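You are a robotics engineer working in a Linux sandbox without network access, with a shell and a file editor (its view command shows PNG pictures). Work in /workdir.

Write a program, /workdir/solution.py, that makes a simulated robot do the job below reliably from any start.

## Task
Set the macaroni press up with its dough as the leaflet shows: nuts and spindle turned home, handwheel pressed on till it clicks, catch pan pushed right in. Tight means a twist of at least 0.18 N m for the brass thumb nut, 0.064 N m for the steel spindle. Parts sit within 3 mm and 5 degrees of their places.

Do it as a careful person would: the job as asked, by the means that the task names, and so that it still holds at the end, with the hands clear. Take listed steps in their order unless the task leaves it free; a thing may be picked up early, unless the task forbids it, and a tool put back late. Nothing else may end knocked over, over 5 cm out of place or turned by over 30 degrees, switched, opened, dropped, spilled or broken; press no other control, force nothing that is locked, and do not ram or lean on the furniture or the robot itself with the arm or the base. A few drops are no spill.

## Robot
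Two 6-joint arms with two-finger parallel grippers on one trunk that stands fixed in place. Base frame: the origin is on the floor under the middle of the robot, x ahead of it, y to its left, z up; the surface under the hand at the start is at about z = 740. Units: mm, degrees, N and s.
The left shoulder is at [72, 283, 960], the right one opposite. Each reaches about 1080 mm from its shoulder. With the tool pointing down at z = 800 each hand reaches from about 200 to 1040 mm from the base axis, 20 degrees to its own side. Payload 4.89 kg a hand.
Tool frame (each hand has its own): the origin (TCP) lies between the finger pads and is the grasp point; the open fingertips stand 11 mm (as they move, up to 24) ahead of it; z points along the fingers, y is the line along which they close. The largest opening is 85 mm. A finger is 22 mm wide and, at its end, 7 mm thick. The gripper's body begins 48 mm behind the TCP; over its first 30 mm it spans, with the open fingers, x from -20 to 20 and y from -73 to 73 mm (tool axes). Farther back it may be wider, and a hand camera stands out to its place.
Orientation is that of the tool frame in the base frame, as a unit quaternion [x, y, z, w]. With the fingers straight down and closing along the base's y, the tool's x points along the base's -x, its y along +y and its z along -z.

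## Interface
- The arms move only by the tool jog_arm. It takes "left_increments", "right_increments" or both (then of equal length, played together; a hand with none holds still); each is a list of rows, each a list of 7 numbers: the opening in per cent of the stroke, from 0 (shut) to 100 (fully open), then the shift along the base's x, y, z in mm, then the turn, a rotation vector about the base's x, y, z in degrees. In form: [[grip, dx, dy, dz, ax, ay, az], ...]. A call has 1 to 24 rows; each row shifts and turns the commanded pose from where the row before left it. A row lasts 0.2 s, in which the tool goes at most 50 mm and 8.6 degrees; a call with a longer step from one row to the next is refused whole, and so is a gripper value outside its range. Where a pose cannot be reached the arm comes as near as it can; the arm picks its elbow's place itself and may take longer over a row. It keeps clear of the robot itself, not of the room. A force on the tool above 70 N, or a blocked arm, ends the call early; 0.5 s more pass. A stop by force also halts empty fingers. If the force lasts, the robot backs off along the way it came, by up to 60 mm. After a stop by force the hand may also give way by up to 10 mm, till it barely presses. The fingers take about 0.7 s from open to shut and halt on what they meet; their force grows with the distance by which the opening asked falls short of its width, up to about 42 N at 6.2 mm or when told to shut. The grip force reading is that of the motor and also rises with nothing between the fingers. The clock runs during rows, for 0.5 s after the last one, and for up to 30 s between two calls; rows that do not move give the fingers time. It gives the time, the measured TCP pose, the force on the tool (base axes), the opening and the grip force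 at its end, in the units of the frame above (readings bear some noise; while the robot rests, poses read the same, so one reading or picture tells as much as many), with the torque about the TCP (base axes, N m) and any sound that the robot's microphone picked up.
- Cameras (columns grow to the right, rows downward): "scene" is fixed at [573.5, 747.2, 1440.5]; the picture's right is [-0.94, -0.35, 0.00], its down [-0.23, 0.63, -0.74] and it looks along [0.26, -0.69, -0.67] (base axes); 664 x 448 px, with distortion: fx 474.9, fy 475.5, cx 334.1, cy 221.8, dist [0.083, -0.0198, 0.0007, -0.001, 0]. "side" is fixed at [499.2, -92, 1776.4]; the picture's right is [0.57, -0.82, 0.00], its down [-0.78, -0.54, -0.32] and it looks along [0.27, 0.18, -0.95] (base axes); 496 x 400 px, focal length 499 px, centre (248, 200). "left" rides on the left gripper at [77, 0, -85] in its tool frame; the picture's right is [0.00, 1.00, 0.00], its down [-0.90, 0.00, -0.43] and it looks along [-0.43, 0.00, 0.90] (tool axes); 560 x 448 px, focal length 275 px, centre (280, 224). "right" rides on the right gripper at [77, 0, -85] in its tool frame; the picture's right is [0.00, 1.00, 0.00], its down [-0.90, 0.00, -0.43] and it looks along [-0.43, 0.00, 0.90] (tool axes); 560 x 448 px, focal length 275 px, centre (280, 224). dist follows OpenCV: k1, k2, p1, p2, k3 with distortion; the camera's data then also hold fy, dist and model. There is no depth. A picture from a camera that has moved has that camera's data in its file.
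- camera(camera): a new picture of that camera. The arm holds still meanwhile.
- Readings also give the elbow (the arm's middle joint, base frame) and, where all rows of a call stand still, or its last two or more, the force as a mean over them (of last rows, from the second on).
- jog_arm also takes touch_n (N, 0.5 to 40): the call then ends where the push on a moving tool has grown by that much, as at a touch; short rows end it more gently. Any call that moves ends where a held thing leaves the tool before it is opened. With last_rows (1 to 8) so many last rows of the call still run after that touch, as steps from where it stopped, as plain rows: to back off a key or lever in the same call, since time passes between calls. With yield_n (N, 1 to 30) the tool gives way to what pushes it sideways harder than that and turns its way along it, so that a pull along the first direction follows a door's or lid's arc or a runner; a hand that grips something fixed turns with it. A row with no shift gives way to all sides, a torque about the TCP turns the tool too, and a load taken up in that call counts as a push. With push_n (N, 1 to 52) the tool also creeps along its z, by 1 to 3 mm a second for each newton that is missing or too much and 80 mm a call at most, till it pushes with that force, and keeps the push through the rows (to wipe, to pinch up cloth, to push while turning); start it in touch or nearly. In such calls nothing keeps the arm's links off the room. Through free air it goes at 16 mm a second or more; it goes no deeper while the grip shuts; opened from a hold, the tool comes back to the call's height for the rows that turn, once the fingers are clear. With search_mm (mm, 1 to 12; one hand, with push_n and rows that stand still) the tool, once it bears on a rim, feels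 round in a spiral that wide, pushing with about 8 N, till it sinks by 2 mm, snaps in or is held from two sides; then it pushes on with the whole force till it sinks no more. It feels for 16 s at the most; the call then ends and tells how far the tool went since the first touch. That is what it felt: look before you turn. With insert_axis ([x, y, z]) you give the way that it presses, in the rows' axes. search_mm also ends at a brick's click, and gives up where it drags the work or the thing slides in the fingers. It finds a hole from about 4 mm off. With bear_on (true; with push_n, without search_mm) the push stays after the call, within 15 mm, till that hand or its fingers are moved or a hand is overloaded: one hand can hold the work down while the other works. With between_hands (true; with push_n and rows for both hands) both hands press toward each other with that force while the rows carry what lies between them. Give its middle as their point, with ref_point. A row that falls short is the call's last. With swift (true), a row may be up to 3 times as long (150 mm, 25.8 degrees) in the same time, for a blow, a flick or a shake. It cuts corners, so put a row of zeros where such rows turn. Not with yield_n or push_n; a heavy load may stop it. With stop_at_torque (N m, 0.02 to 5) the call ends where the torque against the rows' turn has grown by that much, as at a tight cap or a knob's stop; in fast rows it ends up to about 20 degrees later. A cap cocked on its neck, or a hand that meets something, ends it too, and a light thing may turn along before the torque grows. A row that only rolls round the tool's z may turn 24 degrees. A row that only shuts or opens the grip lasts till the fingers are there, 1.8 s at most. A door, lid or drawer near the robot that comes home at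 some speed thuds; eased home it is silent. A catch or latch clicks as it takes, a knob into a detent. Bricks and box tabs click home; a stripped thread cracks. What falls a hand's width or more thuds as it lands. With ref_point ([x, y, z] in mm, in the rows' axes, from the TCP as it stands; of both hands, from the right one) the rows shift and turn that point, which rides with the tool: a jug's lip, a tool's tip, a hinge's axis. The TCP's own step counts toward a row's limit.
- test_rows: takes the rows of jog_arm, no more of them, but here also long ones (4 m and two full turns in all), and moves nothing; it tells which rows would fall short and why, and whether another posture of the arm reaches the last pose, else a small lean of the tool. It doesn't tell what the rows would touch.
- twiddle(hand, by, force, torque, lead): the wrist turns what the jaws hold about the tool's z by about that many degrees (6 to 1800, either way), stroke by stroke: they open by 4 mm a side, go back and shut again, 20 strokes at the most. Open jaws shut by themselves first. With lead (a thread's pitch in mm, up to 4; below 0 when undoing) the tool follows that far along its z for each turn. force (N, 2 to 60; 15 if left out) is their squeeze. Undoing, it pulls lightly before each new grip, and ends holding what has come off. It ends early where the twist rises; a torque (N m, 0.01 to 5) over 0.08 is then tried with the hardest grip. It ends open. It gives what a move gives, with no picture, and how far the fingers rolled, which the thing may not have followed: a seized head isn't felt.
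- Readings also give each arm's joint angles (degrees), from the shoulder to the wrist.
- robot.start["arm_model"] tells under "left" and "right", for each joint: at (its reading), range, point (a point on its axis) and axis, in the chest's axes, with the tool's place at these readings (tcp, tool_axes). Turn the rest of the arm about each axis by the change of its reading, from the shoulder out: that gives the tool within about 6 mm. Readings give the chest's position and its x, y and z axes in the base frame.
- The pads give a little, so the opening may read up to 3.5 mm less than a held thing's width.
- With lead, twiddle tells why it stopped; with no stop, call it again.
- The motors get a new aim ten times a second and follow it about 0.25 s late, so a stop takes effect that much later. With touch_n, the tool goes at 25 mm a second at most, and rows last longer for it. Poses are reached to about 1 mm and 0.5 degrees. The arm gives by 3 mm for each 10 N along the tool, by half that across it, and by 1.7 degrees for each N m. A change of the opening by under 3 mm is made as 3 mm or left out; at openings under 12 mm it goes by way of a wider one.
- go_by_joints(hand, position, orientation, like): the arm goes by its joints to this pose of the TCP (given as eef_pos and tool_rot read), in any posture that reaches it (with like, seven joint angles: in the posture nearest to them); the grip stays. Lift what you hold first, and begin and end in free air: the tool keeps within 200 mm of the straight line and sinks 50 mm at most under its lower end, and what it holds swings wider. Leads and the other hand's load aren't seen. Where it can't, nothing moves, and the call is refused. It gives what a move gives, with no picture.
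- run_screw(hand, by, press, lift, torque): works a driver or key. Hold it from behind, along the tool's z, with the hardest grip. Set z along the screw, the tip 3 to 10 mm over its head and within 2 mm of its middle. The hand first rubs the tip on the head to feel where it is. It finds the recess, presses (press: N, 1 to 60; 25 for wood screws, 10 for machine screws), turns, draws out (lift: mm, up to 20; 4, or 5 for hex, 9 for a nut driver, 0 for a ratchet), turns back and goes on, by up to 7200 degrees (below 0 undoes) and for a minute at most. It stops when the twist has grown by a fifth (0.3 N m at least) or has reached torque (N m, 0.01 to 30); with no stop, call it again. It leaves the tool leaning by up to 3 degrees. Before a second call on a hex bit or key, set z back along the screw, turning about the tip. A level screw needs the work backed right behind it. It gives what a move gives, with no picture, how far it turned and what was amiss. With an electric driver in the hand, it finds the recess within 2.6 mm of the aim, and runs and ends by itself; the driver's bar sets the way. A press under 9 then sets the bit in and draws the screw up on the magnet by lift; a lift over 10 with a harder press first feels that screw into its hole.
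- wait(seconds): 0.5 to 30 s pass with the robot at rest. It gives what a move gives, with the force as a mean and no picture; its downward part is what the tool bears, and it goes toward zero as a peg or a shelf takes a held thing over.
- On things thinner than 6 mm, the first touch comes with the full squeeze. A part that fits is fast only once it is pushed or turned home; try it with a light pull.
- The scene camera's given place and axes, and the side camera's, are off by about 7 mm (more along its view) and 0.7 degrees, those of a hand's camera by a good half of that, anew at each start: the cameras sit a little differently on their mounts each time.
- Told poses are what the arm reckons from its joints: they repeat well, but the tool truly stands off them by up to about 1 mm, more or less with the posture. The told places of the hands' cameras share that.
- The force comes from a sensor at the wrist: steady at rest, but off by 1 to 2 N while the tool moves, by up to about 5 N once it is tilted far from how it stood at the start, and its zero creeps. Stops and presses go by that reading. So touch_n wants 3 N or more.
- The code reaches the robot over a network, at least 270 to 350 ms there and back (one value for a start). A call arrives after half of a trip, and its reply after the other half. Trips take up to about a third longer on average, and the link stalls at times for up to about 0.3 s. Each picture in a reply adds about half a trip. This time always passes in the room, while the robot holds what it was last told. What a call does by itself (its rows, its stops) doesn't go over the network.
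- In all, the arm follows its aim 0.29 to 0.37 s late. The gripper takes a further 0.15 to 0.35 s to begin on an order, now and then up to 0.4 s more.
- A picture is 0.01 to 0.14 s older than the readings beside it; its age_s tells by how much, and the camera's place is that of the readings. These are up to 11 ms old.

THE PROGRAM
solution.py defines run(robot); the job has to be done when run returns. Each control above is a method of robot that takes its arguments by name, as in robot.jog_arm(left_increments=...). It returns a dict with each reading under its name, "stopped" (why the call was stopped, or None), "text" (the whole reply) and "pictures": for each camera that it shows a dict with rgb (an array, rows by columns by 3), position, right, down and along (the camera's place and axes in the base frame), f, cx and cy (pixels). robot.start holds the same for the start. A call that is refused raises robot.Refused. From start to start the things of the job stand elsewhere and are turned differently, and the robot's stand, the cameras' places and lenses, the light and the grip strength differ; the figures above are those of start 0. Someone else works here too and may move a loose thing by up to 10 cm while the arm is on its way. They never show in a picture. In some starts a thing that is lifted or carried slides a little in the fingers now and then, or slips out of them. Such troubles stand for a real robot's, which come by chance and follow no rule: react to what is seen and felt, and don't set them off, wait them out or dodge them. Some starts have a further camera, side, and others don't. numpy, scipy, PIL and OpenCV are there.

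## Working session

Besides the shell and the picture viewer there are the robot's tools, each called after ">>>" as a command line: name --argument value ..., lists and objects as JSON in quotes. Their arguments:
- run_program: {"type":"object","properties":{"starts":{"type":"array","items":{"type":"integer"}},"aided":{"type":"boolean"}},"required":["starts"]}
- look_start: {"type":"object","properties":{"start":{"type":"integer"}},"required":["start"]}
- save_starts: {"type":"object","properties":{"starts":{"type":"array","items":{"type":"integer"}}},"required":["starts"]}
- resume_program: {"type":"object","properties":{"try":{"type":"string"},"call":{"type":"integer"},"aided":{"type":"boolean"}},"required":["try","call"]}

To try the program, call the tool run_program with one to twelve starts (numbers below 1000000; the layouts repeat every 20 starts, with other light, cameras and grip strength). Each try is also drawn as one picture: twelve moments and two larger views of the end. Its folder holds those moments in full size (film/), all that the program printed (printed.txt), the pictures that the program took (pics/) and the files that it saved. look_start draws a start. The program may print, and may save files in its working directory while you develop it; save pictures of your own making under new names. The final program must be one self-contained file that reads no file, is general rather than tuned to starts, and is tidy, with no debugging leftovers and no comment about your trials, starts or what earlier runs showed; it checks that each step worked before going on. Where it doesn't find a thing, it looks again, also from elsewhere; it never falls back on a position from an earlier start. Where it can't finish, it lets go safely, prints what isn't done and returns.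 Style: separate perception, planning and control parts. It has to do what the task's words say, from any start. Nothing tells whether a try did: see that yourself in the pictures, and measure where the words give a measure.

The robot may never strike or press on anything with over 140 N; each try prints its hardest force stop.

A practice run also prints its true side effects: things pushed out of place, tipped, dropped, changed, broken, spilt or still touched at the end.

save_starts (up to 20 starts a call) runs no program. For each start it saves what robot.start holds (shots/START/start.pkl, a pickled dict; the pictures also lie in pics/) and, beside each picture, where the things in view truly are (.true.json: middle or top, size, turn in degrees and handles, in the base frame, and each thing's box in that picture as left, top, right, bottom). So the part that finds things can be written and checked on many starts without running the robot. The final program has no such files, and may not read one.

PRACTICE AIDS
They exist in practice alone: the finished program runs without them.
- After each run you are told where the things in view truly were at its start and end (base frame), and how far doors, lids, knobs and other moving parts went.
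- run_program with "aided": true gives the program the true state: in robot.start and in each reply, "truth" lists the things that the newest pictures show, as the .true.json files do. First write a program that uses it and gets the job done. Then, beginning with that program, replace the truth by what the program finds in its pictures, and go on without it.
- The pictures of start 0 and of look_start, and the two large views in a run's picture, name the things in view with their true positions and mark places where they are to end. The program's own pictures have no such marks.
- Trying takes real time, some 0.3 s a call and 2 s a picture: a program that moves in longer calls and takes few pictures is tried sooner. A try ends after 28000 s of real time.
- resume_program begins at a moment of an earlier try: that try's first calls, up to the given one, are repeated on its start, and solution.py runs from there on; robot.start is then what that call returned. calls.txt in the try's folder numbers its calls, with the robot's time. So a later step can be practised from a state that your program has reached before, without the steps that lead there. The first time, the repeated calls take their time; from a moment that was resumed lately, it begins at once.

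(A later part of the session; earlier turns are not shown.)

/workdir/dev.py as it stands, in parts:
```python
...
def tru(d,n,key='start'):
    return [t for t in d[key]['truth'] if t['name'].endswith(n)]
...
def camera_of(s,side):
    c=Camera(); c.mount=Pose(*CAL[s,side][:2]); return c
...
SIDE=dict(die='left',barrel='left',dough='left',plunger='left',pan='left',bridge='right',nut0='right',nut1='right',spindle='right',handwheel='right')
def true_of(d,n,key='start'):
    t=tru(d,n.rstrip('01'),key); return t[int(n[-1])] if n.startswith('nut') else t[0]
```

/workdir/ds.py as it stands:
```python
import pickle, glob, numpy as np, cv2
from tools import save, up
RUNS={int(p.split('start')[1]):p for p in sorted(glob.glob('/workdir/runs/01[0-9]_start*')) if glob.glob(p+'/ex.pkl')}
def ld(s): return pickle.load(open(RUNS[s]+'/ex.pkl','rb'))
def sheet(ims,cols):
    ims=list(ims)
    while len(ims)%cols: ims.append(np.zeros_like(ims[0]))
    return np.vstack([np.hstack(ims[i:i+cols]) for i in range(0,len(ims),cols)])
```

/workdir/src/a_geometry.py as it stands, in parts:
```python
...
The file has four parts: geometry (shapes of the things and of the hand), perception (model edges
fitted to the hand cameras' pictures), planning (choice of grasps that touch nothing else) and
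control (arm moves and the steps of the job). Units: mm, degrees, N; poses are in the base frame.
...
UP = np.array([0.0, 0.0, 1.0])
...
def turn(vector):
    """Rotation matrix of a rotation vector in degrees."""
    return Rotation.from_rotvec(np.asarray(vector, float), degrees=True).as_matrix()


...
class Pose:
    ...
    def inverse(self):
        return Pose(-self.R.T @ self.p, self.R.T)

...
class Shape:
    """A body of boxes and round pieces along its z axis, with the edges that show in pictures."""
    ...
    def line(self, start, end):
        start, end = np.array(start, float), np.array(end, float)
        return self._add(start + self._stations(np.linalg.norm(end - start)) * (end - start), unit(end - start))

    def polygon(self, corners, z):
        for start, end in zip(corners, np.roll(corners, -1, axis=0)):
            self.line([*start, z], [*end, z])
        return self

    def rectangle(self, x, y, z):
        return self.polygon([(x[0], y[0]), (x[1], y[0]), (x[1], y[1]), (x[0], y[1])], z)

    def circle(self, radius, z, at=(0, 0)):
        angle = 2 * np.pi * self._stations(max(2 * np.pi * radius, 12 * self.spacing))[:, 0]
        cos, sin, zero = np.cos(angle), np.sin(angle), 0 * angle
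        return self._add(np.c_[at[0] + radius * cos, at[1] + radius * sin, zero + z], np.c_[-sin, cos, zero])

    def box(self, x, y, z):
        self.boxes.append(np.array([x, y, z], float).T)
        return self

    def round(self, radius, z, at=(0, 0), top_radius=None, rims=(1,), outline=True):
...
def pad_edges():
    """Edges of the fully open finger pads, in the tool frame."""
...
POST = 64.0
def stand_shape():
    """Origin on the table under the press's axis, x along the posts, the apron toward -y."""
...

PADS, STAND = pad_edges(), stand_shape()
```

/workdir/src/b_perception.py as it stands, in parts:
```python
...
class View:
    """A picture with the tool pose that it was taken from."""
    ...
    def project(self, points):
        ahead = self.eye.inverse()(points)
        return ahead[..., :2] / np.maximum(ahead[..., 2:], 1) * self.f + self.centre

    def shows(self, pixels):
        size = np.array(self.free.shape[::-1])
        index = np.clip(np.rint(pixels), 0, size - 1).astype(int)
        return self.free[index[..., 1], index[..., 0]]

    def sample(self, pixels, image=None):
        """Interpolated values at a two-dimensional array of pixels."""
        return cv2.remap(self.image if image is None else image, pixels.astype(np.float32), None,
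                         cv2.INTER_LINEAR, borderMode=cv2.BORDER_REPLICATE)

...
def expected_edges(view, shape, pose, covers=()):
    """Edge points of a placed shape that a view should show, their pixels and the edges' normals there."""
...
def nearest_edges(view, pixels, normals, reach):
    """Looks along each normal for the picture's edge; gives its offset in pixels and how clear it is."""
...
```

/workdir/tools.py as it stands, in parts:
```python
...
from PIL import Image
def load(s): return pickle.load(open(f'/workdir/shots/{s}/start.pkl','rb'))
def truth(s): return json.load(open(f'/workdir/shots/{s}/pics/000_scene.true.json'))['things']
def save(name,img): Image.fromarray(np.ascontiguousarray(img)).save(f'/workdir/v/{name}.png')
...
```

View /workdir/v/a.png

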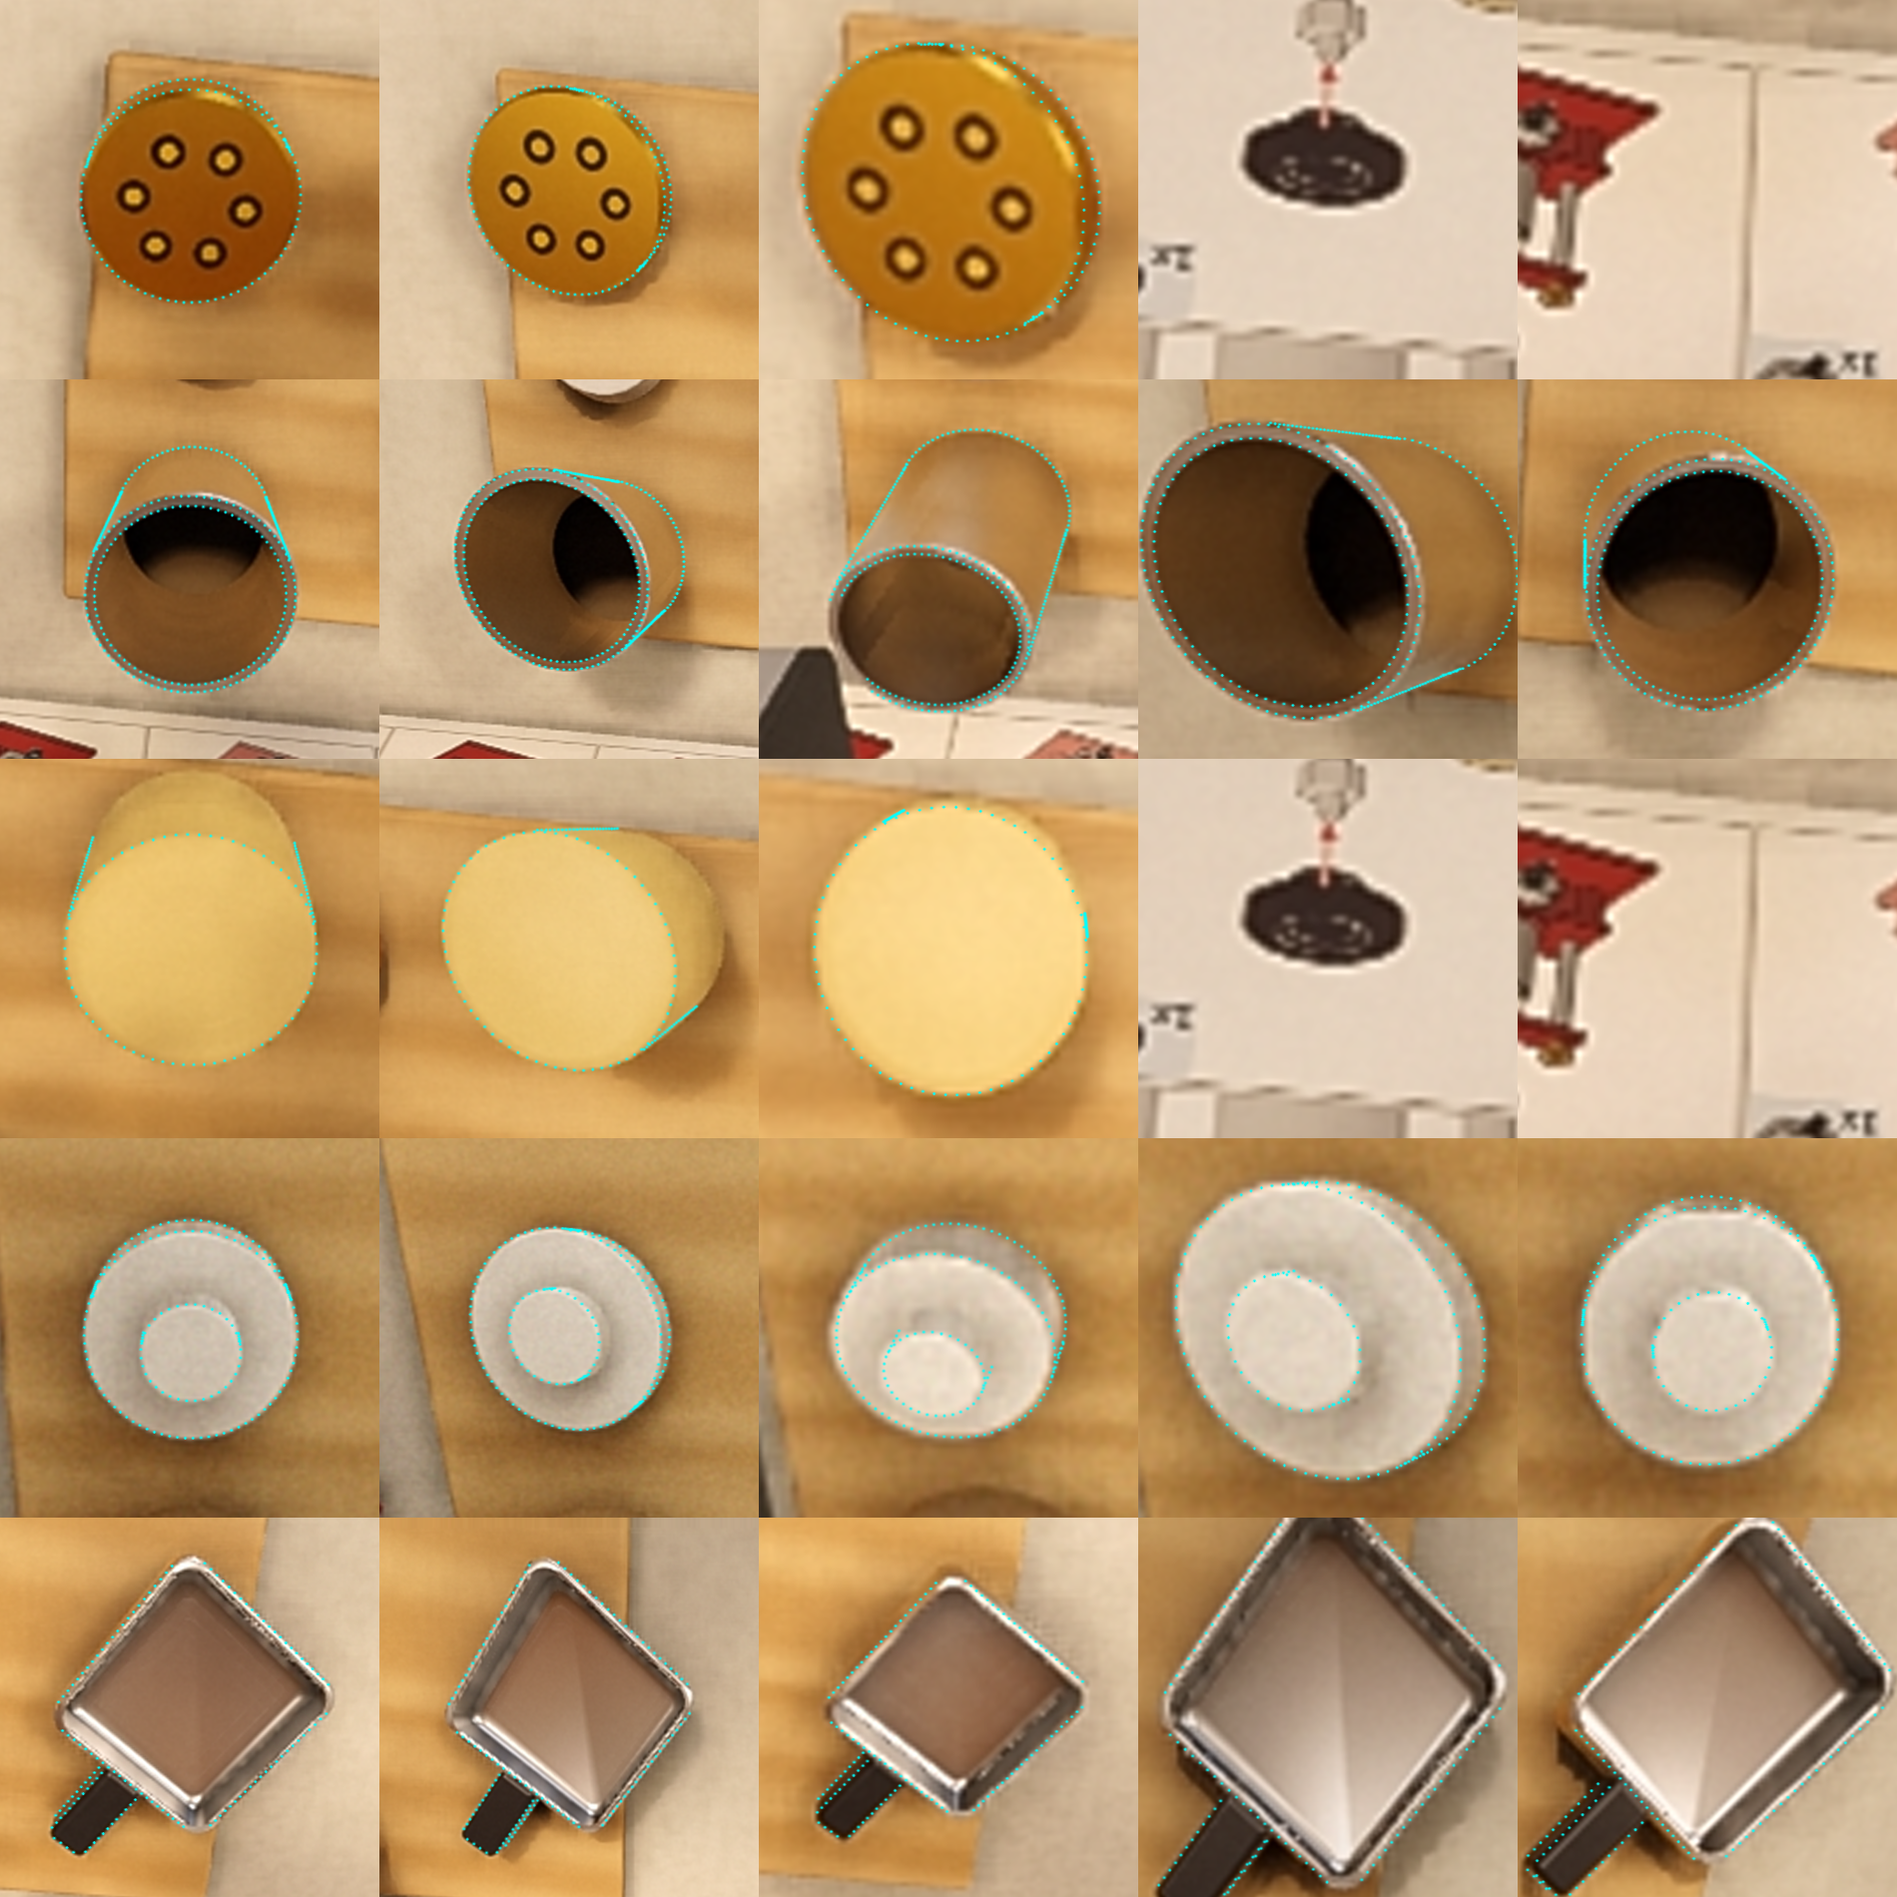

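View /workdir/v/b.png

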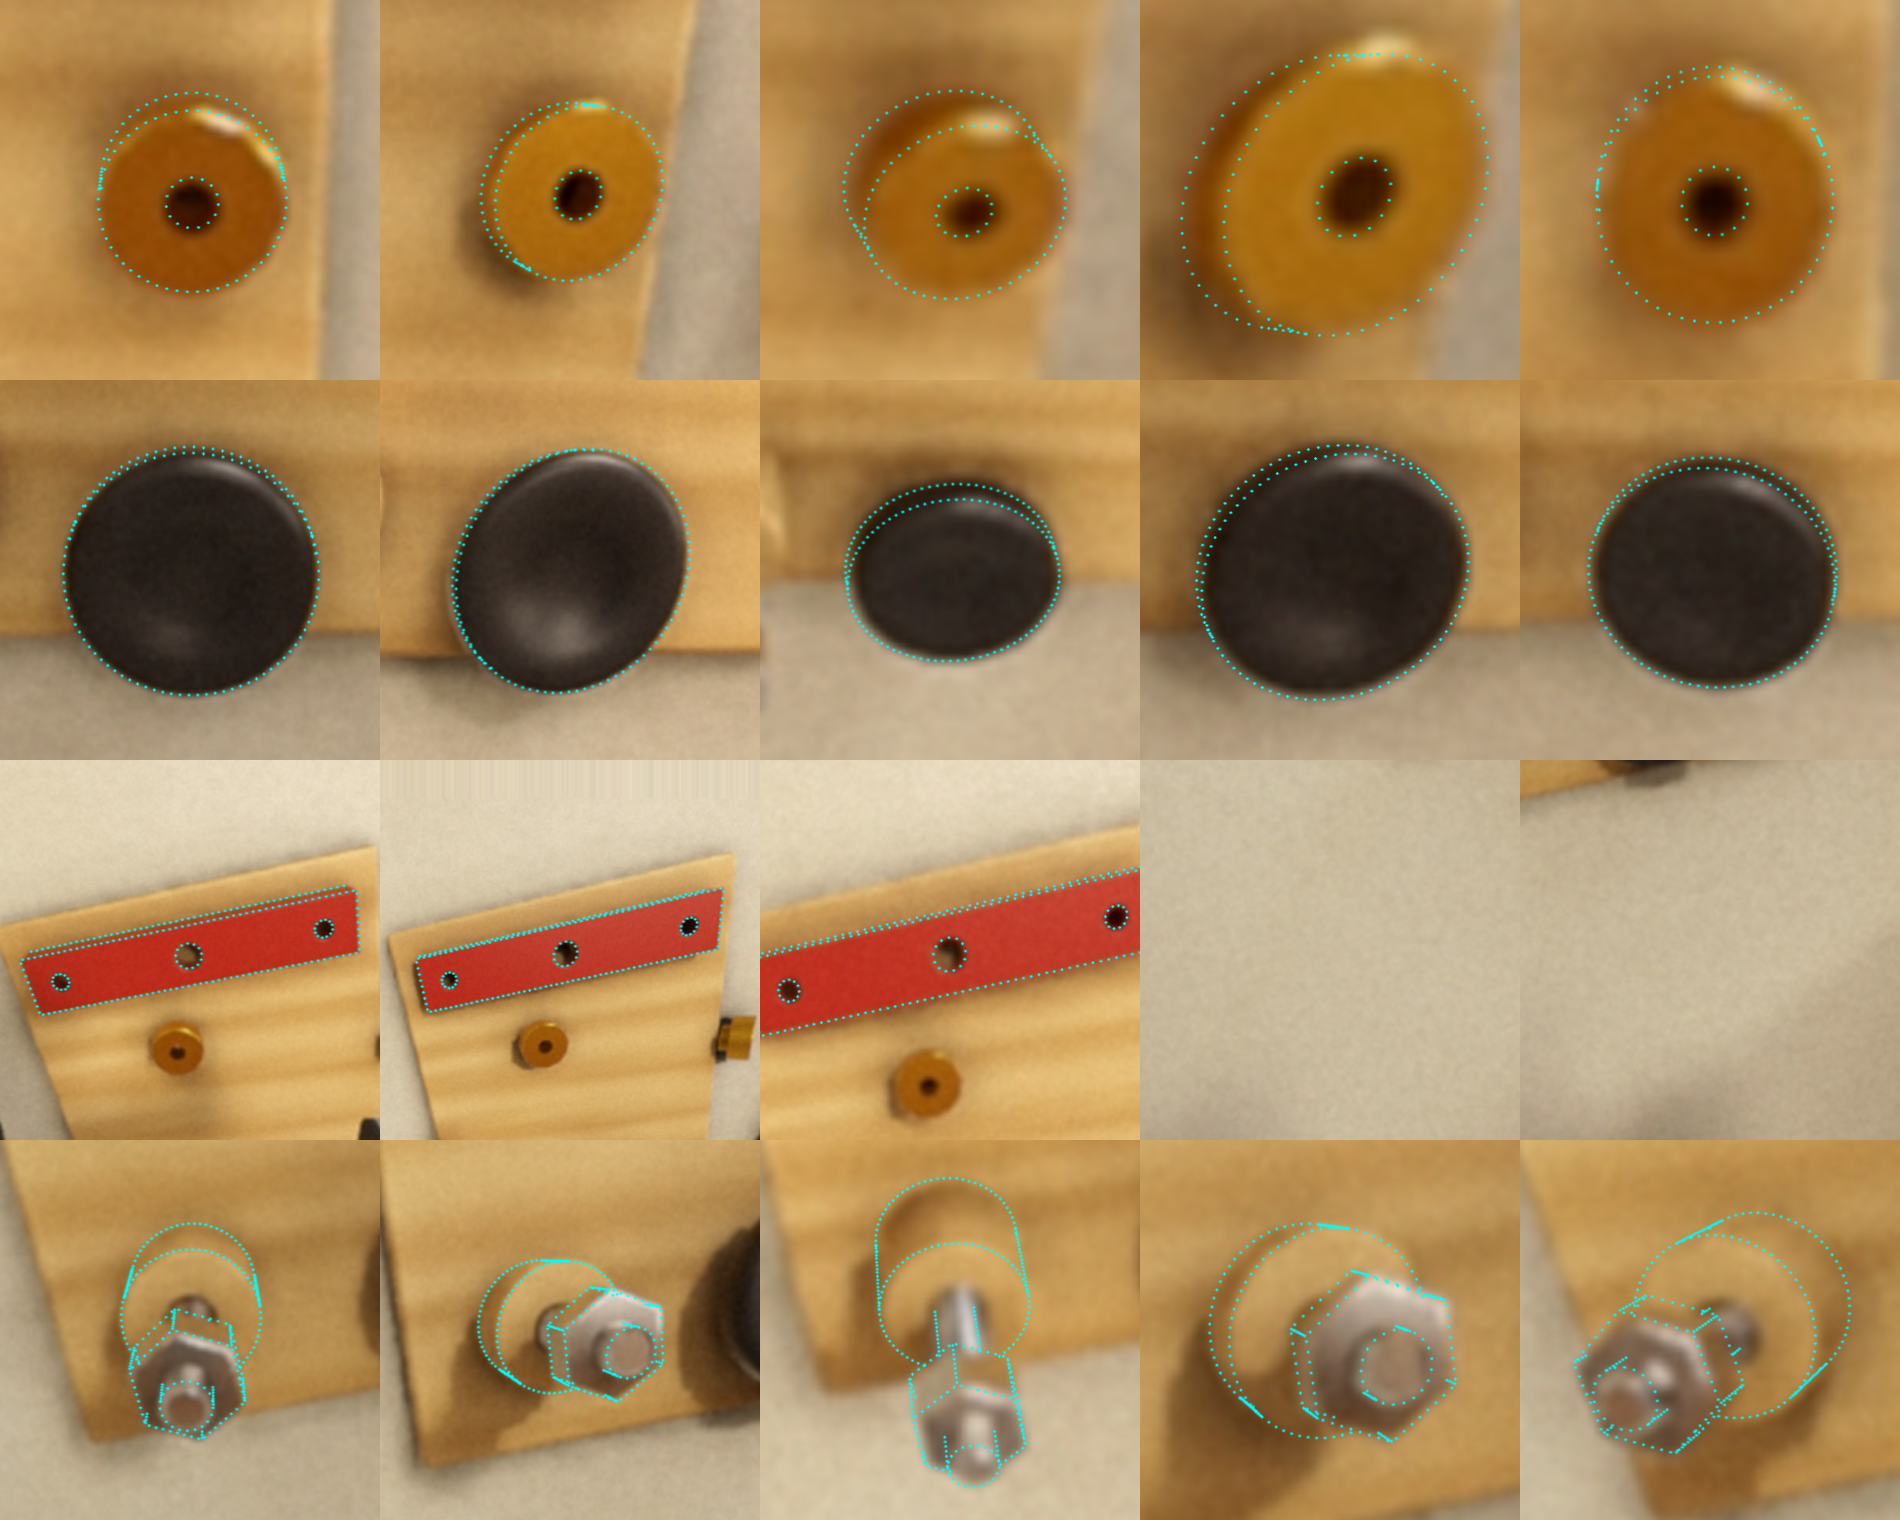

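```bash
cd /workdir; cat > t8.py <<'E'
from dev import *
e=pickle.load(open('runs/002_start4/ex1.pkl','rb')); 
it=list(e.items()) if isinstance(e,dict) else list(enumerate(e))
print([k for k,_ in it])
ims=[]
for k,p in it:
    if 'pictures' in p: p=list(p['pictures'].values())[0]
    im=p['rgb'][::-1,::-1].copy(); cv2.putText(im,str(k),(5,20),0,0.7,(0,0,255),2); ims.append(im)
save('a',sheet(ims[:12],4))
ims=[]
for s in range(20):
    st=load(s) if 0 else pickle.load(open(f'shots/{s}/start.pkl','rb'))
    import json
    t=[x for x in json.load(open(f'shots/{s}/pics/000_scene.true.json'))['things'] if 'dough' in x['name'] and 'board' not in x['name']][0]
    b=t['box'] if 'box' in t else t[[k for k in t if 'box' in k][0]]
    im=cv2.getRectSubPix(st['pictures']['scene']['rgb'],(64,64),((b[0]+b[2])/2,(b[1]+b[3])/2)); im=up(im,4); cv2.putText(im,f"{s} {t['tilt']} {t['yaw']}",(5,20),0,0.7,(0,0,255),2); ims.append(im)
save('b',sheet(ims,7))
E
python t8.py
```

```text
['leaf', 'leaf1', 'leaf2', 'leaf3', 'leaf4']
```

View /workdir/v/a.png

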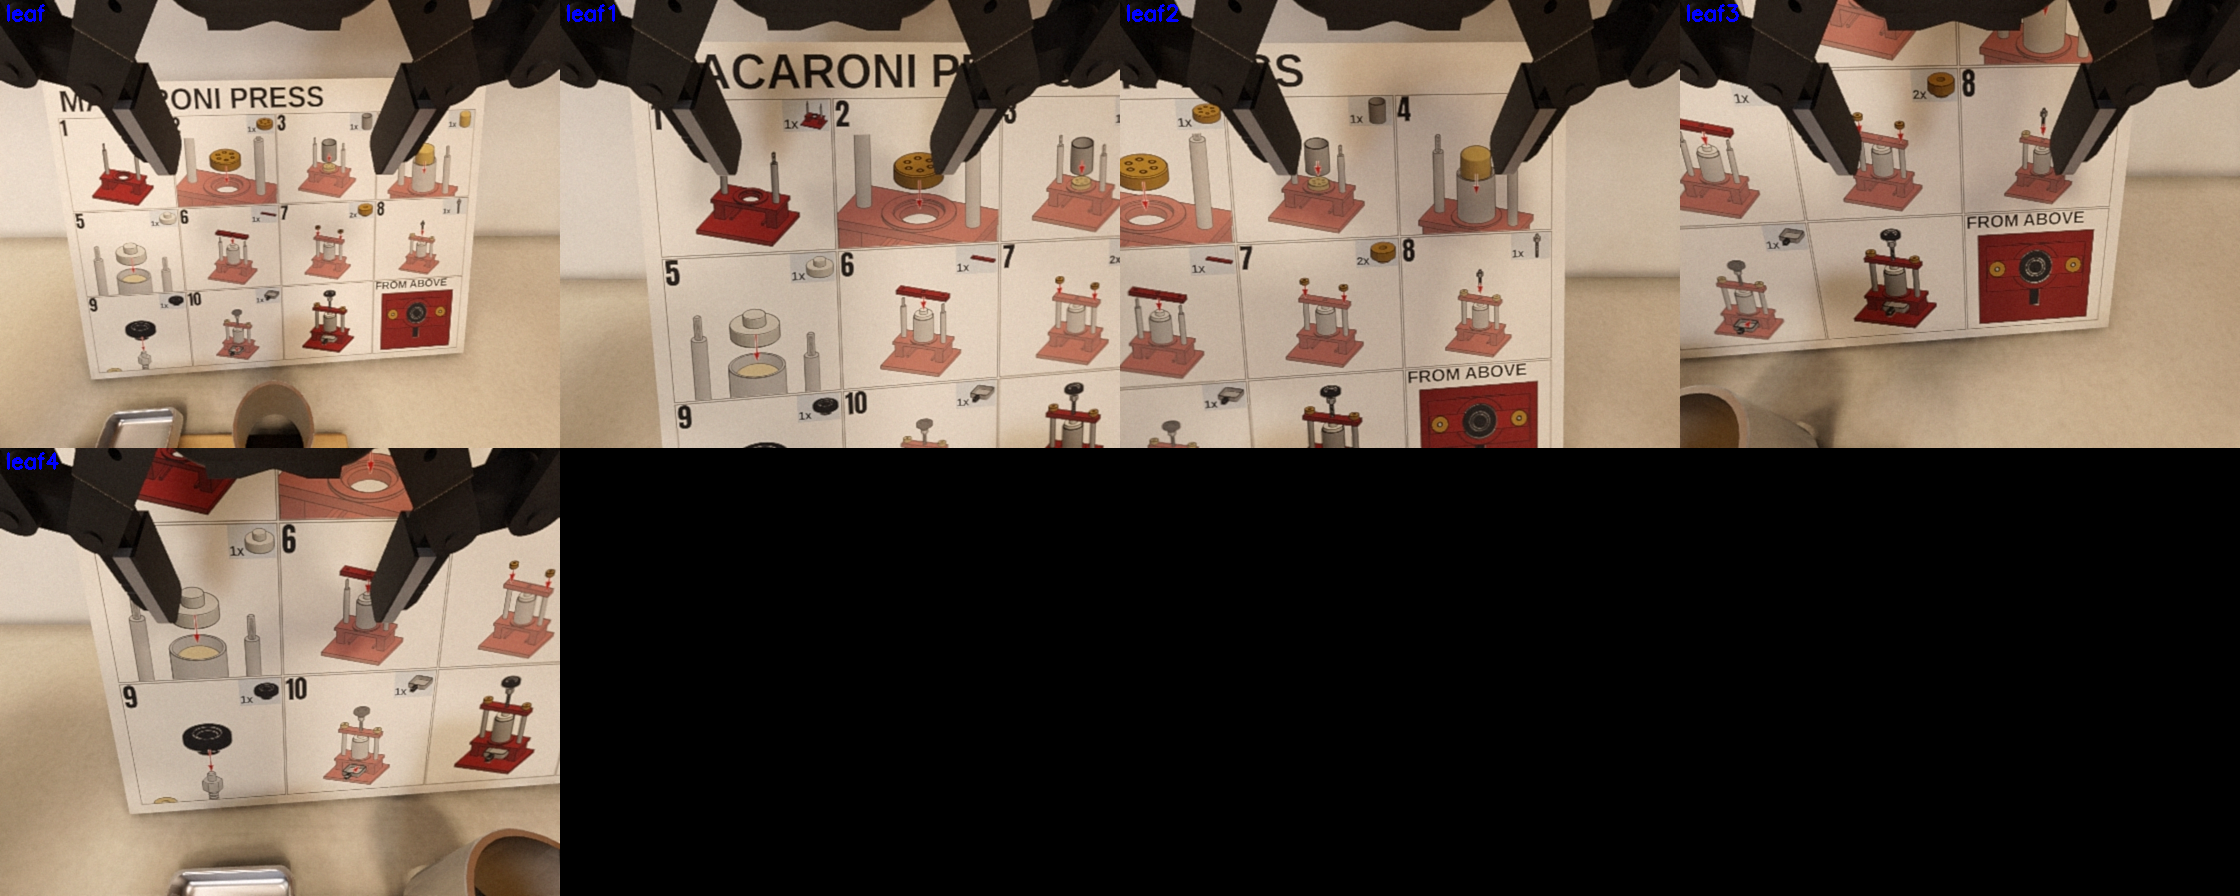

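View /workdir/v/b.png

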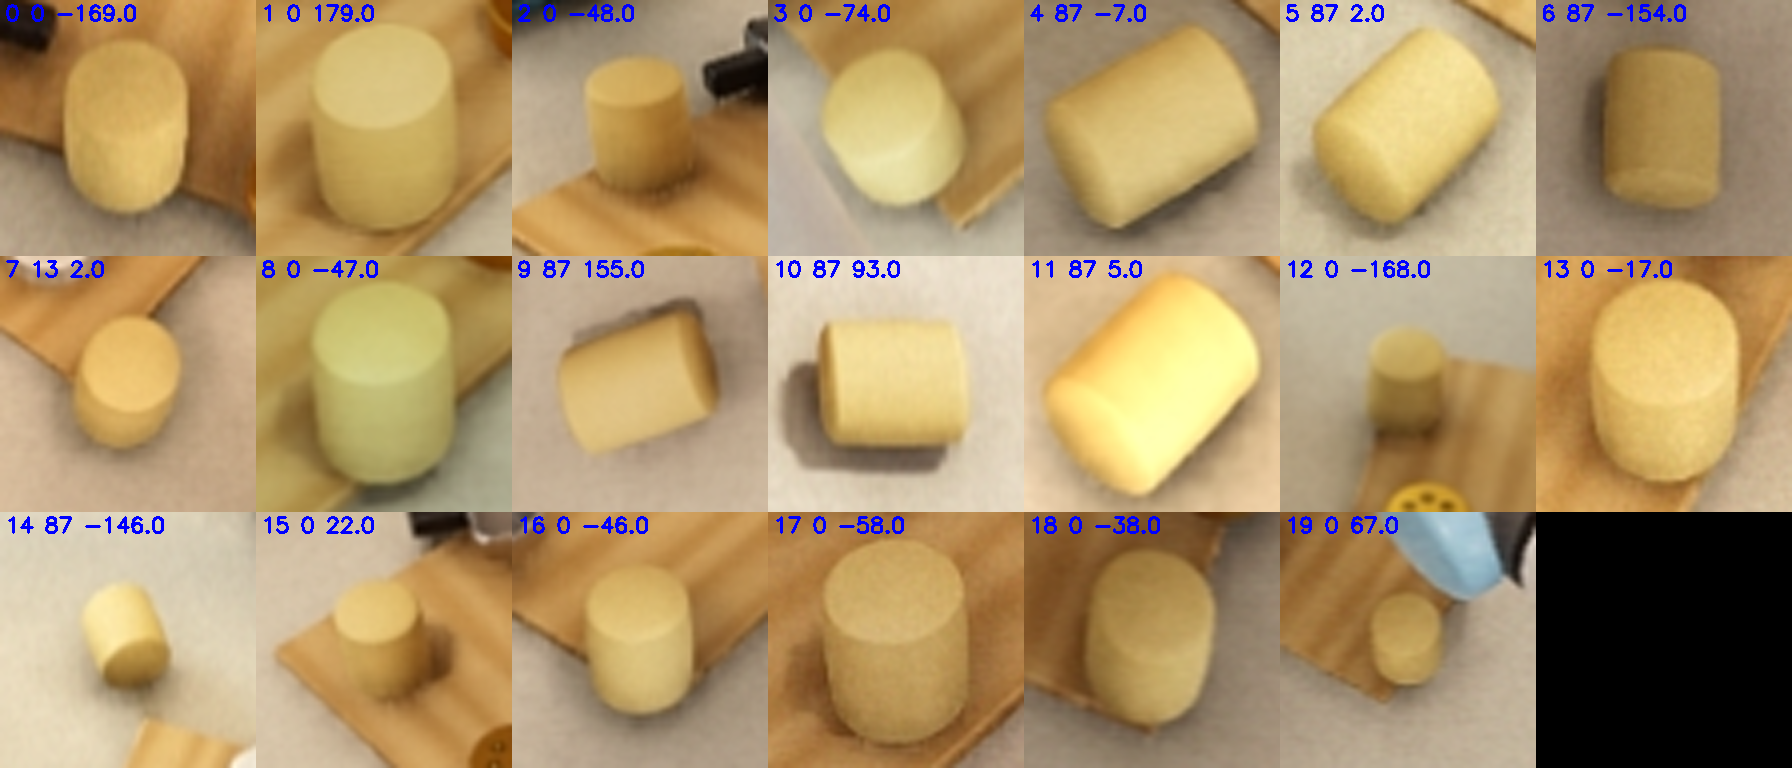

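```bash
cd /workdir; cat > t9.py <<'E'
from dev import *
from scipy.optimize import least_squares
# silhouette points of the dough by colour, then distance of each ray to the axis
import matplotlib; matplotlib.use('Agg'); import matplotlib.pyplot as plt
fig,ax=plt.subplots(3,4,figsize=(18,11))
def shape(): return Shape(2).round(22.5,(2,14),top_radius=23.8,rims=(0,)).round(23.8,(14,53),top_radius=22.5)
for a,s in zip(ax.flat,RUNS):
    d=ld(s); t=true_of(d,'dough'); cam=camera_of(s,'left'); V=[View(d[f'left:{k}'],cam,85) for k in ('dough_a','dough_b','survey0','survey1','survey2')]
    S=Shape(2).round(23,(2,53),rims=(0,1)); best=None
    for az in (range(0,180,20) if t['tilt']>5 else [0]):
        R=turn(UP*az)@turn([0,t['tilt'],0]); P,sup=fit(V,S,Pose(np.array(t['centre'])-27.5*R[:,2],R),six(3,10))
        if best is None or sup>best[1]: best=(P,sup)
    P=best[0]; print(s,t['tilt'],t['yaw'],P.axis,P([0,0,27.5])-t['centre'],round(best[1],2))
    S2=Shape(1).round(23,(-2,57),rims=())
    for v in V:
        p,px,n=expected_edges(v,S2,P)
        if not len(p): continue
        o,c=nearest_edges(v,px,n,4); q=px+o[:,None]*n
        e=P.inverse()@v.eye; r=np.c_[(q-v.centre)/v.f,np.ones(len(q))]@e.R.T
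        k=-(e.p[:2]*r[:,:2]).sum(1)/(r[:,:2]**2).sum(1); X=e.p+k[:,None]*r
        a.plot(X[c>0.7,2],np.linalg.norm(X[c>0.7,:2],axis=1),'.')
    a.set_title(f'{s} {t["tilt"]}'); a.set_ylim(18,26); a.grid()
plt.tight_layout(); plt.savefig('v/a.png',dpi=80)
E
python t9.py
```

```text
Traceback (most recent call last):
  File "/workdir/t9.py", line 4, in <module>
    import matplotlib; matplotlib.use('Agg'); import matplotlib.pyplot as plt
    ^^^^^^^^^^^^^^^^^
ModuleNotFoundError: No module named 'matplotlib'
```

View /workdir/v/a.png

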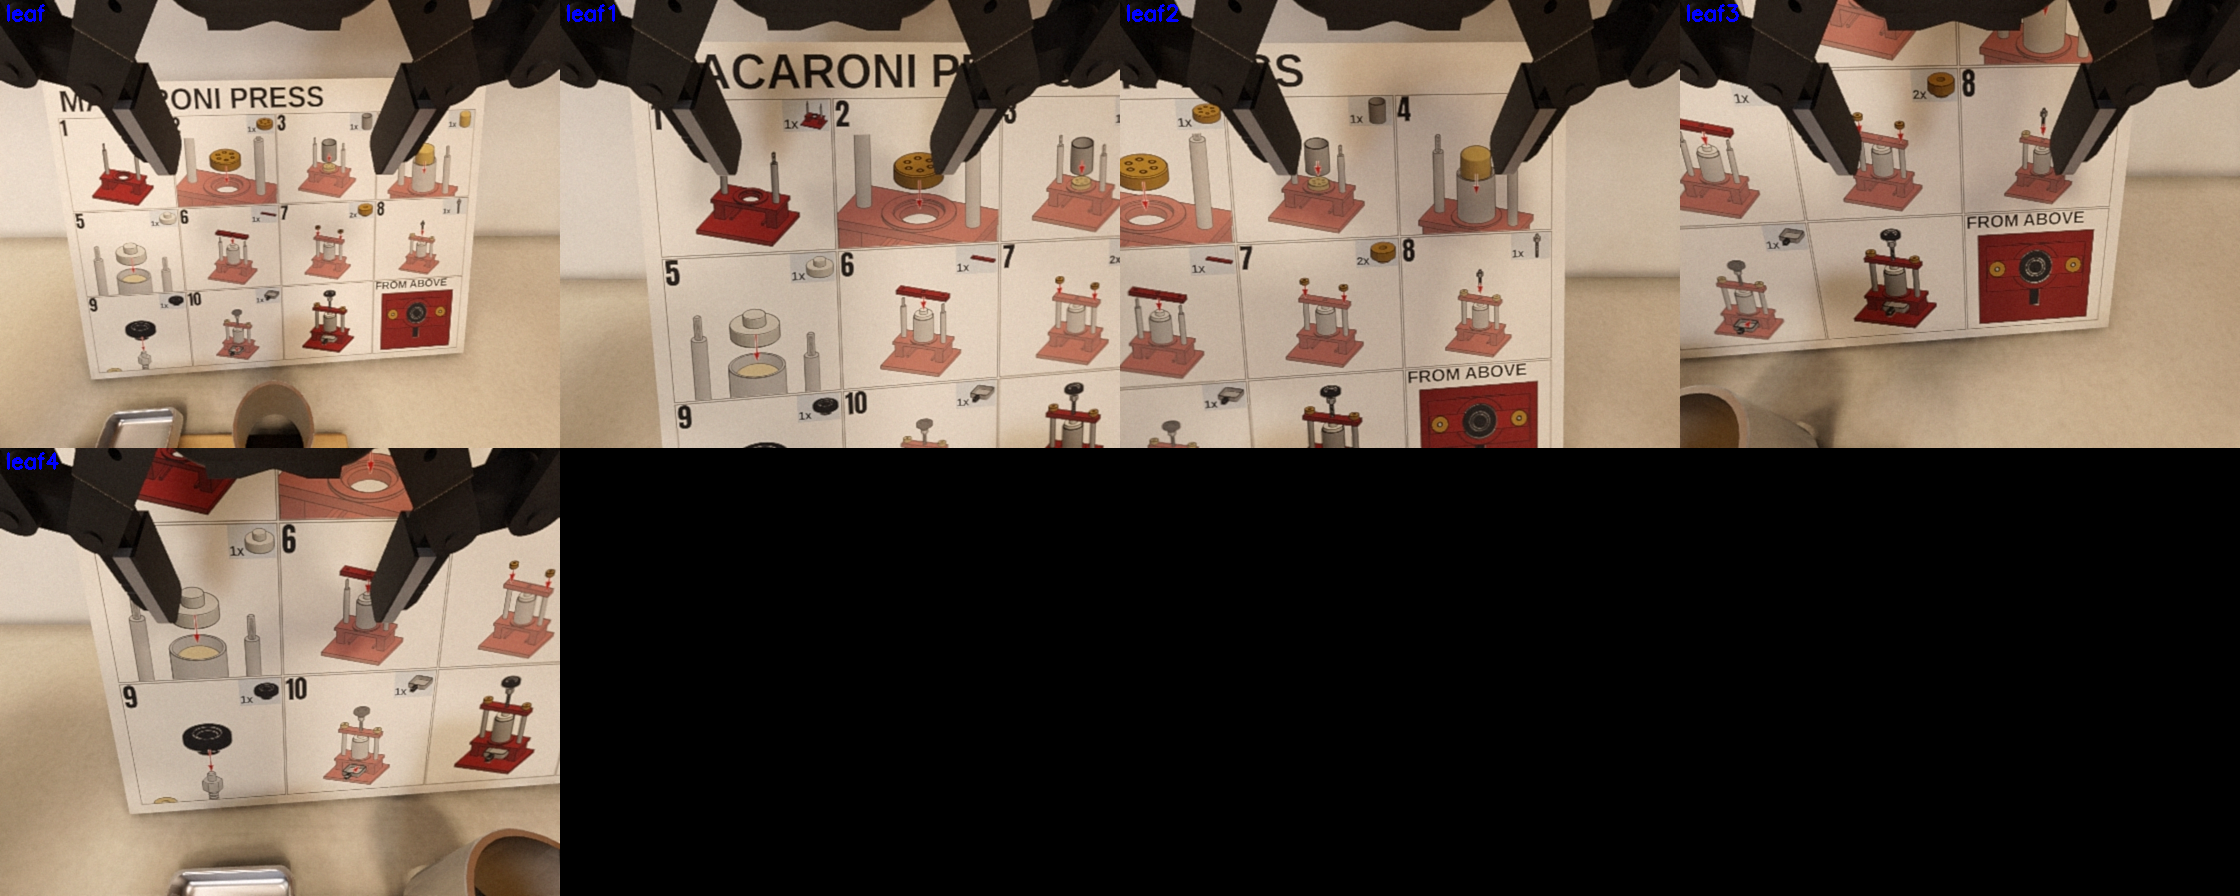

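```bash
cd /workdir; sed -i '/matplotlib/d; /plt\./d; s/for a,s in zip(ax.flat,RUNS):/for s in RUNS:/; s/        a.plot.*/        Q+=list(np.c_[X[c>0.7,2],np.linalg.norm(X[c>0.7,:2],axis=1)])/; s/    a.set_title.*/    Q=np.array(Q); print("   ",np.array([np.median(Q[abs(Q[:,0]-z)<1.3,1]) if (abs(Q[:,0]-z)<1.3).any() else 0 for z in (1,3,6,10,15,21,27,33,39,45,49,52,54)]).round(1))/; s/    S2=Shape/    Q=[]; S2=Shape/' t9.py; python t9.py
```

```text
0 0 -169.0 [-0.01  0.01  1.  ] [-0.61 -0.2  -0.39] 0.72
    [23.3 23.4 23.4 23.5 23.7 23.7 23.9 23.8 23.2 23.  23.1 23.1 23.2]
1 0 179.0 [-0.01  0.    1.  ] [-0.1  -1.01  0.32] 0.76
    [23.1 23.2 23.4 23.4 23.5 23.6 23.7 23.7 23.5 23.4 23.3 23.2 23.2]
23 0 -74.0 [-0.01  0.    1.  ] [ 0.49  0.64 -0.25] 0.68
    [23.3 23.6 23.7 23.7 23.8 23.9 23.9 23.6 23.7 23.5 23.5 23.5 23.5]
24 87 -7.0 [0.08 0.99 0.06] [ 0.04  1.67 -0.42] 0.65
    [22.3 23.4 23.7 23.9 24.  24.1 23.8 24.1 23.9 23.2 23.5 22.8 21.6]
25 87 2.0 [0.02 1.   0.03] [-1.15  0.02 -0.51] 0.67
    [22.5 23.3 23.4 23.3 23.4 23.6 23.7 23.6 23.4 23.3 23.2 22.7 22.6]
26 87 -155.0 [-0.08  1.    0.03] [ 0.25 -0.99 -1.15] 0.58
    [22.5 23.3 23.6 23.8 23.7 24.  24.1 23.9 23.7 23.4 23.6 23.2 22.7]
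27 13 2.0 [-0.23  0.02  0.97] [ 0.56  1.48 -0.45] 0.72
    [23.4 23.6 23.3 23.7 23.2 23.7 22.9 22.3 22.4 23.3 23.2 23.1 23. ]
28 0 -47.0 [-0.01  0.01  1.  ] [ 0.2  -0.79  0.29] 0.67
    [23.5 23.5 23.6 23.7 23.4 23.5 23.5 23.5 23.5 23.6 23.3 23.2 23.1]
29 87 155.0 [0.08 1.   0.04] [-0.95 -0.17 -1.02] 0.53
    [22.4 23.  23.7 23.6 23.8 23.8 24.1 24.3 24.1 23.7 23.1 23.2 22.9]
30 87 93.0 [ 1.    0.06 -0.05] [-0.87  0.27  2.36] 0.57
    [ 0.  22.4 23.2 23.4 23.3 23.6 24.1 23.9 23.2 23.4 23.2 23.  22.8]
31 87 5.0 [-0.09  0.99  0.04] [ 0.26  1.64 -0.09] 0.64
    [22.5 23.4 23.8 23.7 24.  24.3 24.4 24.2 24.2 23.9 23.5 23.  22.1]
```

```bash
cd /workdir
python - <<'E'
s=open('src/a_geometry.py').read()
s=s.replace('''PADS, STAND = pad_edges(), stand_shape()
''','''def bridge_shape():
    x, y = (-79.9, 79.9), (-14.8, 14.8)
    shape = Shape(3).box(x, y, (0, 14)).rectangle(x, y, 14.2).rectangle(x, y, 0.5).circle(6.2, 14)
    return shape.circle(4.2, 14, (POST, 0)).circle(4.2, 14, (-POST, 0))


def spindle_shape():
    corners = [turn(UP * angle)[:2, 1] * 12 for angle in range(0, 360, 60)]
    shape = Shape(1.5).round(10.5, (61.3, 75.8), rims=(), outline=False).polygon(corners, 75.8).polygon(corners, 61.3)
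    for corner in corners:
        shape.line([*corner, 61.3], [*corner, 75.8])
    return shape.round(5, (75.8, 86.7)).round(5, (0, 61.3), rims=())


def pan_shape():
    """Origin under the middle of the tray, the handle toward -y."""
    shape = Shape(2.5).box((-34.7, 34.7), (-34.7, 34.7), (0, 19)).box((-7.8, 7.8), (-69.8, -34.7), (7.8, 17.8))
    for side in (turn(UP * angle) for angle in range(0, 360, 90)):
        shape.line(side @ [-29, 34.7, 18.8], side @ [29, 34.7, 18.8])
    for z in (7.8, 17.8):
        shape.line([-7.8, -37, z], [-7.8, -68, z]).line([7.8, -37, z], [7.8, -68, z])
        shape.line([-6, -69.8, z], [6, -69.8, z])
    return shape


PADS, STAND = pad_edges(), stand_shape()
SHAPES = dict(
    die=Shape(2).round(26.2, (0.2, 15.1), rims=(0, 1)),
    barrel=Shape(2).round(29.7, (1, 75.3), rims=(0, 1)).circle(26.8, 75.3),
    dough=Shape(2).round(23.1, (2, 27.5), top_radius=24, rims=(0,)).round(24, (27.5, 52.6), top_radius=23.1),
    plunger=Shape(2).round(25.9, (2, 17), rims=(0, 1)).round(11.7, (17, 28.4)),
    bridge=bridge_shape(),
    nut=Shape(1.5).round(13.6, (6, 16), rims=(0, 1)).circle(3.8, 16).round(8, (0, 6), rims=(0,)),
    spindle=spindle_shape(),
    handwheel=Shape(2).round(27.6, (17.5, 23.6), rims=(0, 1)).round(12, (0, 17.5), rims=(0,)),
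    pan=pan_shape())
''')
open('src/a_geometry.py','w').write(s)
E
cat > t10.py <<'E'
from dev import *
from collections import defaultdict
H=dict(die=16,barrel=75,dough=55,plunger=29,nut=16,handwheel=26,bridge=14,spindle=87,pan=20)
ring=lambda r,z:[(r*np.cos(a),r*np.sin(a),z) for a in np.arange(8)*np.pi/4]
PAT=dict(die=ring(21,16)+[(0,0,16)],barrel=ring(17,75),dough=ring(14,55),plunger=ring(7,29)+ring(20,17),nut=ring(9,16),handwheel=ring(18,26),bridge=[(x,y,14) for x in(-45,-25,25,45) for y in (-7,7)],spindle=ring(8,76)+[(0,0,87)],pan=ring(17,5))
C=defaultdict(list); poses={}
for s in RUNS:
    d=ld(s)
    for n,side in SIDE.items():
        k=n.rstrip('01'); t=true_of(d,n); cam=camera_of(s,side); V=[View(d[f'{side}:{q}'],cam,85) for q in (n+'_a',n+'_b','survey0','survey1','survey2')]
        best=None
        for az in (range(0,360,30) if t['tilt']>2 else [0]):
            R=turn(turn(UP*az)@[0,t['tilt'],0])@turn(UP*t['yaw']); P,sup=fit(V,SHAPES[k],Pose(np.array(t['centre'])-H[k]/2*R[:,2]+(R[:,1]*17.5 if n=='pan' else 0),R),six(2,5),reaches=(4,3,2,2,1.5))
            if best is None or sup>best[1]: best=(P,sup)
        P=best[0]; poses[s,n]=(P.p,P.R,best[1])
        for v in V:
            im=np.log(v.image+8); px=v.free&(v.image[...,1]>70)&(im[...,0]-im[...,1]<0.22)&(im[...,1]-im[...,2]<0.33)&(im[...,0]>im[...,2])
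            ref=np.median(im[px],0); f=lambda c:np.stack([c[...,1]-ref[1],c[...,0]-c[...,1]-ref[0]+ref[1],c[...,1]-c[...,2]-ref[1]+ref[2]],-1)
            if n in('die','bridge'): C['ref%d%s'%(s,side)].append([ref[1],ref[0]-ref[1],ref[1]-ref[2]])
            pts=np.array(PAT[k],float) if not(k=='dough' and t['tilt']>40) else np.array(ring(8,20)+ring(8,35))
            q=v.project(P(pts)); q=q[v.shows(q)]
            if len(q): C[k]+=list(f(v.sample(q[None],im)[0]))
            if n in('die','bridge'):
                b=tru(d,'dough board' if side=='left' else 'fittings board')[0]; q=v.project(np.array(b['centre'])*[1,1,0]+[0,0,749]+np.random.uniform(-85,85,(30,3))*[1,1,0]); q=q[v.shows(q)]
                if len(q): C['wood']+=list(f(v.sample(q[None],im)[0]))
                C['table']+=list(f(im[px][::2000]))
pickle.dump(poses,open('poses.pkl','wb'))
for k,v in C.items():
    v=np.array(v)
    if k.startswith('ref'): 
        if 'left' in k: print(k,v.mean(0),v.std(0))
    else: print(f'{k:10s}',*[np.percentile(v[:,i],[2,10,50,90,98]) for i in range(3)])
print({k:round(v[2],2) for k,v in poses.items() if v[2]<0.66})
E
time python t10.py
```

```text
ref0left [5.26 0.1  0.14] [0.05 0.01 0.  ]
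die        [-1.09 -1.01 -0.43  0.1   0.21] [-0.09  0.05  0.29  0.59  0.64] [0.   0.46 1.39 1.69 1.78]
wood       [-1.4  -0.68 -0.21 -0.05  0.04] [-0.    0.1   0.17  0.27  1.03] [-0.04  0.23  0.38  0.48  1.27]
table      [-0.48 -0.23 -0.    0.08  0.15] [-0.04 -0.02 -0.    0.03  0.08] [-0.08 -0.04 -0.    0.04  0.09]
barrel     [-2.87 -2.55 -1.06 -0.78 -0.63] [0.06 0.09 0.25 0.33 0.41] [-0.04  0.04  0.24  0.53  0.59]
dough      [-0.2  -0.08  0.04  0.12  0.16] [0.   0.02 0.05 0.09 0.12] [0.13 0.19 0.31 0.41 0.45]
plunger    [-0.03  0.04  0.15  0.22  0.24] [-0.06 -0.05 -0.03 -0.01  0.01] [-0.1  -0.09 -0.06 -0.03 -0.02]
pan        [-0.66 -0.58 -0.37 -0.17 -0.02] [-0.01  0.01  0.08  0.2   0.25] [-0.06 -0.04  0.03  0.13  0.2 ]
bridge     [-1.54 -1.48 -1.25 -0.8  -0.24] [0.3  0.74 1.12 1.29 1.32] [-0.02  0.06  0.14  0.24  0.27]
nut        [-0.96 -0.9  -0.64 -0.28  0.05] [0.11 0.24 0.38 0.52 0.55] [0.74 1.25 1.45 1.62 1.71]
spindle    [-0.93 -0.78 -0.53 -0.22 -0.03] [-0.    0.02  0.12  0.22  0.28] [-0.08 -0.04  0.06  0.17  0.25]
handwheel  [-1.64 -1.6  -1.47 -1.04 -0.65] [0.04 0.05 0.09 0.12 0.15] [-0.07 -0.05 -0.02  0.03  0.1 ]
ref1left [5.31 0.11 0.16] [0.05 0.01 0.01]
ref23left [5.3  0.09 0.16] [0.04 0.   0.  ]
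ref24left [5.33 0.07 0.14] [0.03 0.01 0.01]
ref25left [5.3  0.09 0.14] [0.07 0.01 0.01]
ref26left [5.3  0.09 0.17] [0.04 0.01 0.01]
ref27left [5.27 0.09 0.16] [0.06 0.01 0.01]
ref28left [5.32 0.12 0.16] [0.04 0.01 0.01]
ref29left [5.17 0.09 0.19] [0.08 0.01 0.  ]
ref30left [5.28 0.06 0.12] [0.05 0.01 0.01]
ref31left [5.17 0.11 0.15] [0.03 0.01 0.  ]
{(1, 'spindle'): np.float64(0.58), (23, 'spindle'): np.float64(0.55), (24, 'spindle'): np.float64(0.56), (25, 'spindle'): np.float64(0.58), (26, 'dough'): np.float64(0.65), (27, 'barrel'): np.float64(0.63), (27, 'spindle'): np.float64(0.63), (28, 'barrel'): np.float64(0.65), (29, 'barrel'): np.float64(0.59), (29, 'dough'): np.float64(0.6), (29, 'spindle'): np.float64(0.64), (30, 'dough'): np.float64(0.64), (31, 'spindle'): np.float64(0.63)}
real	0m10.976s
user	0m11.027s
sys	0m0.144s
```

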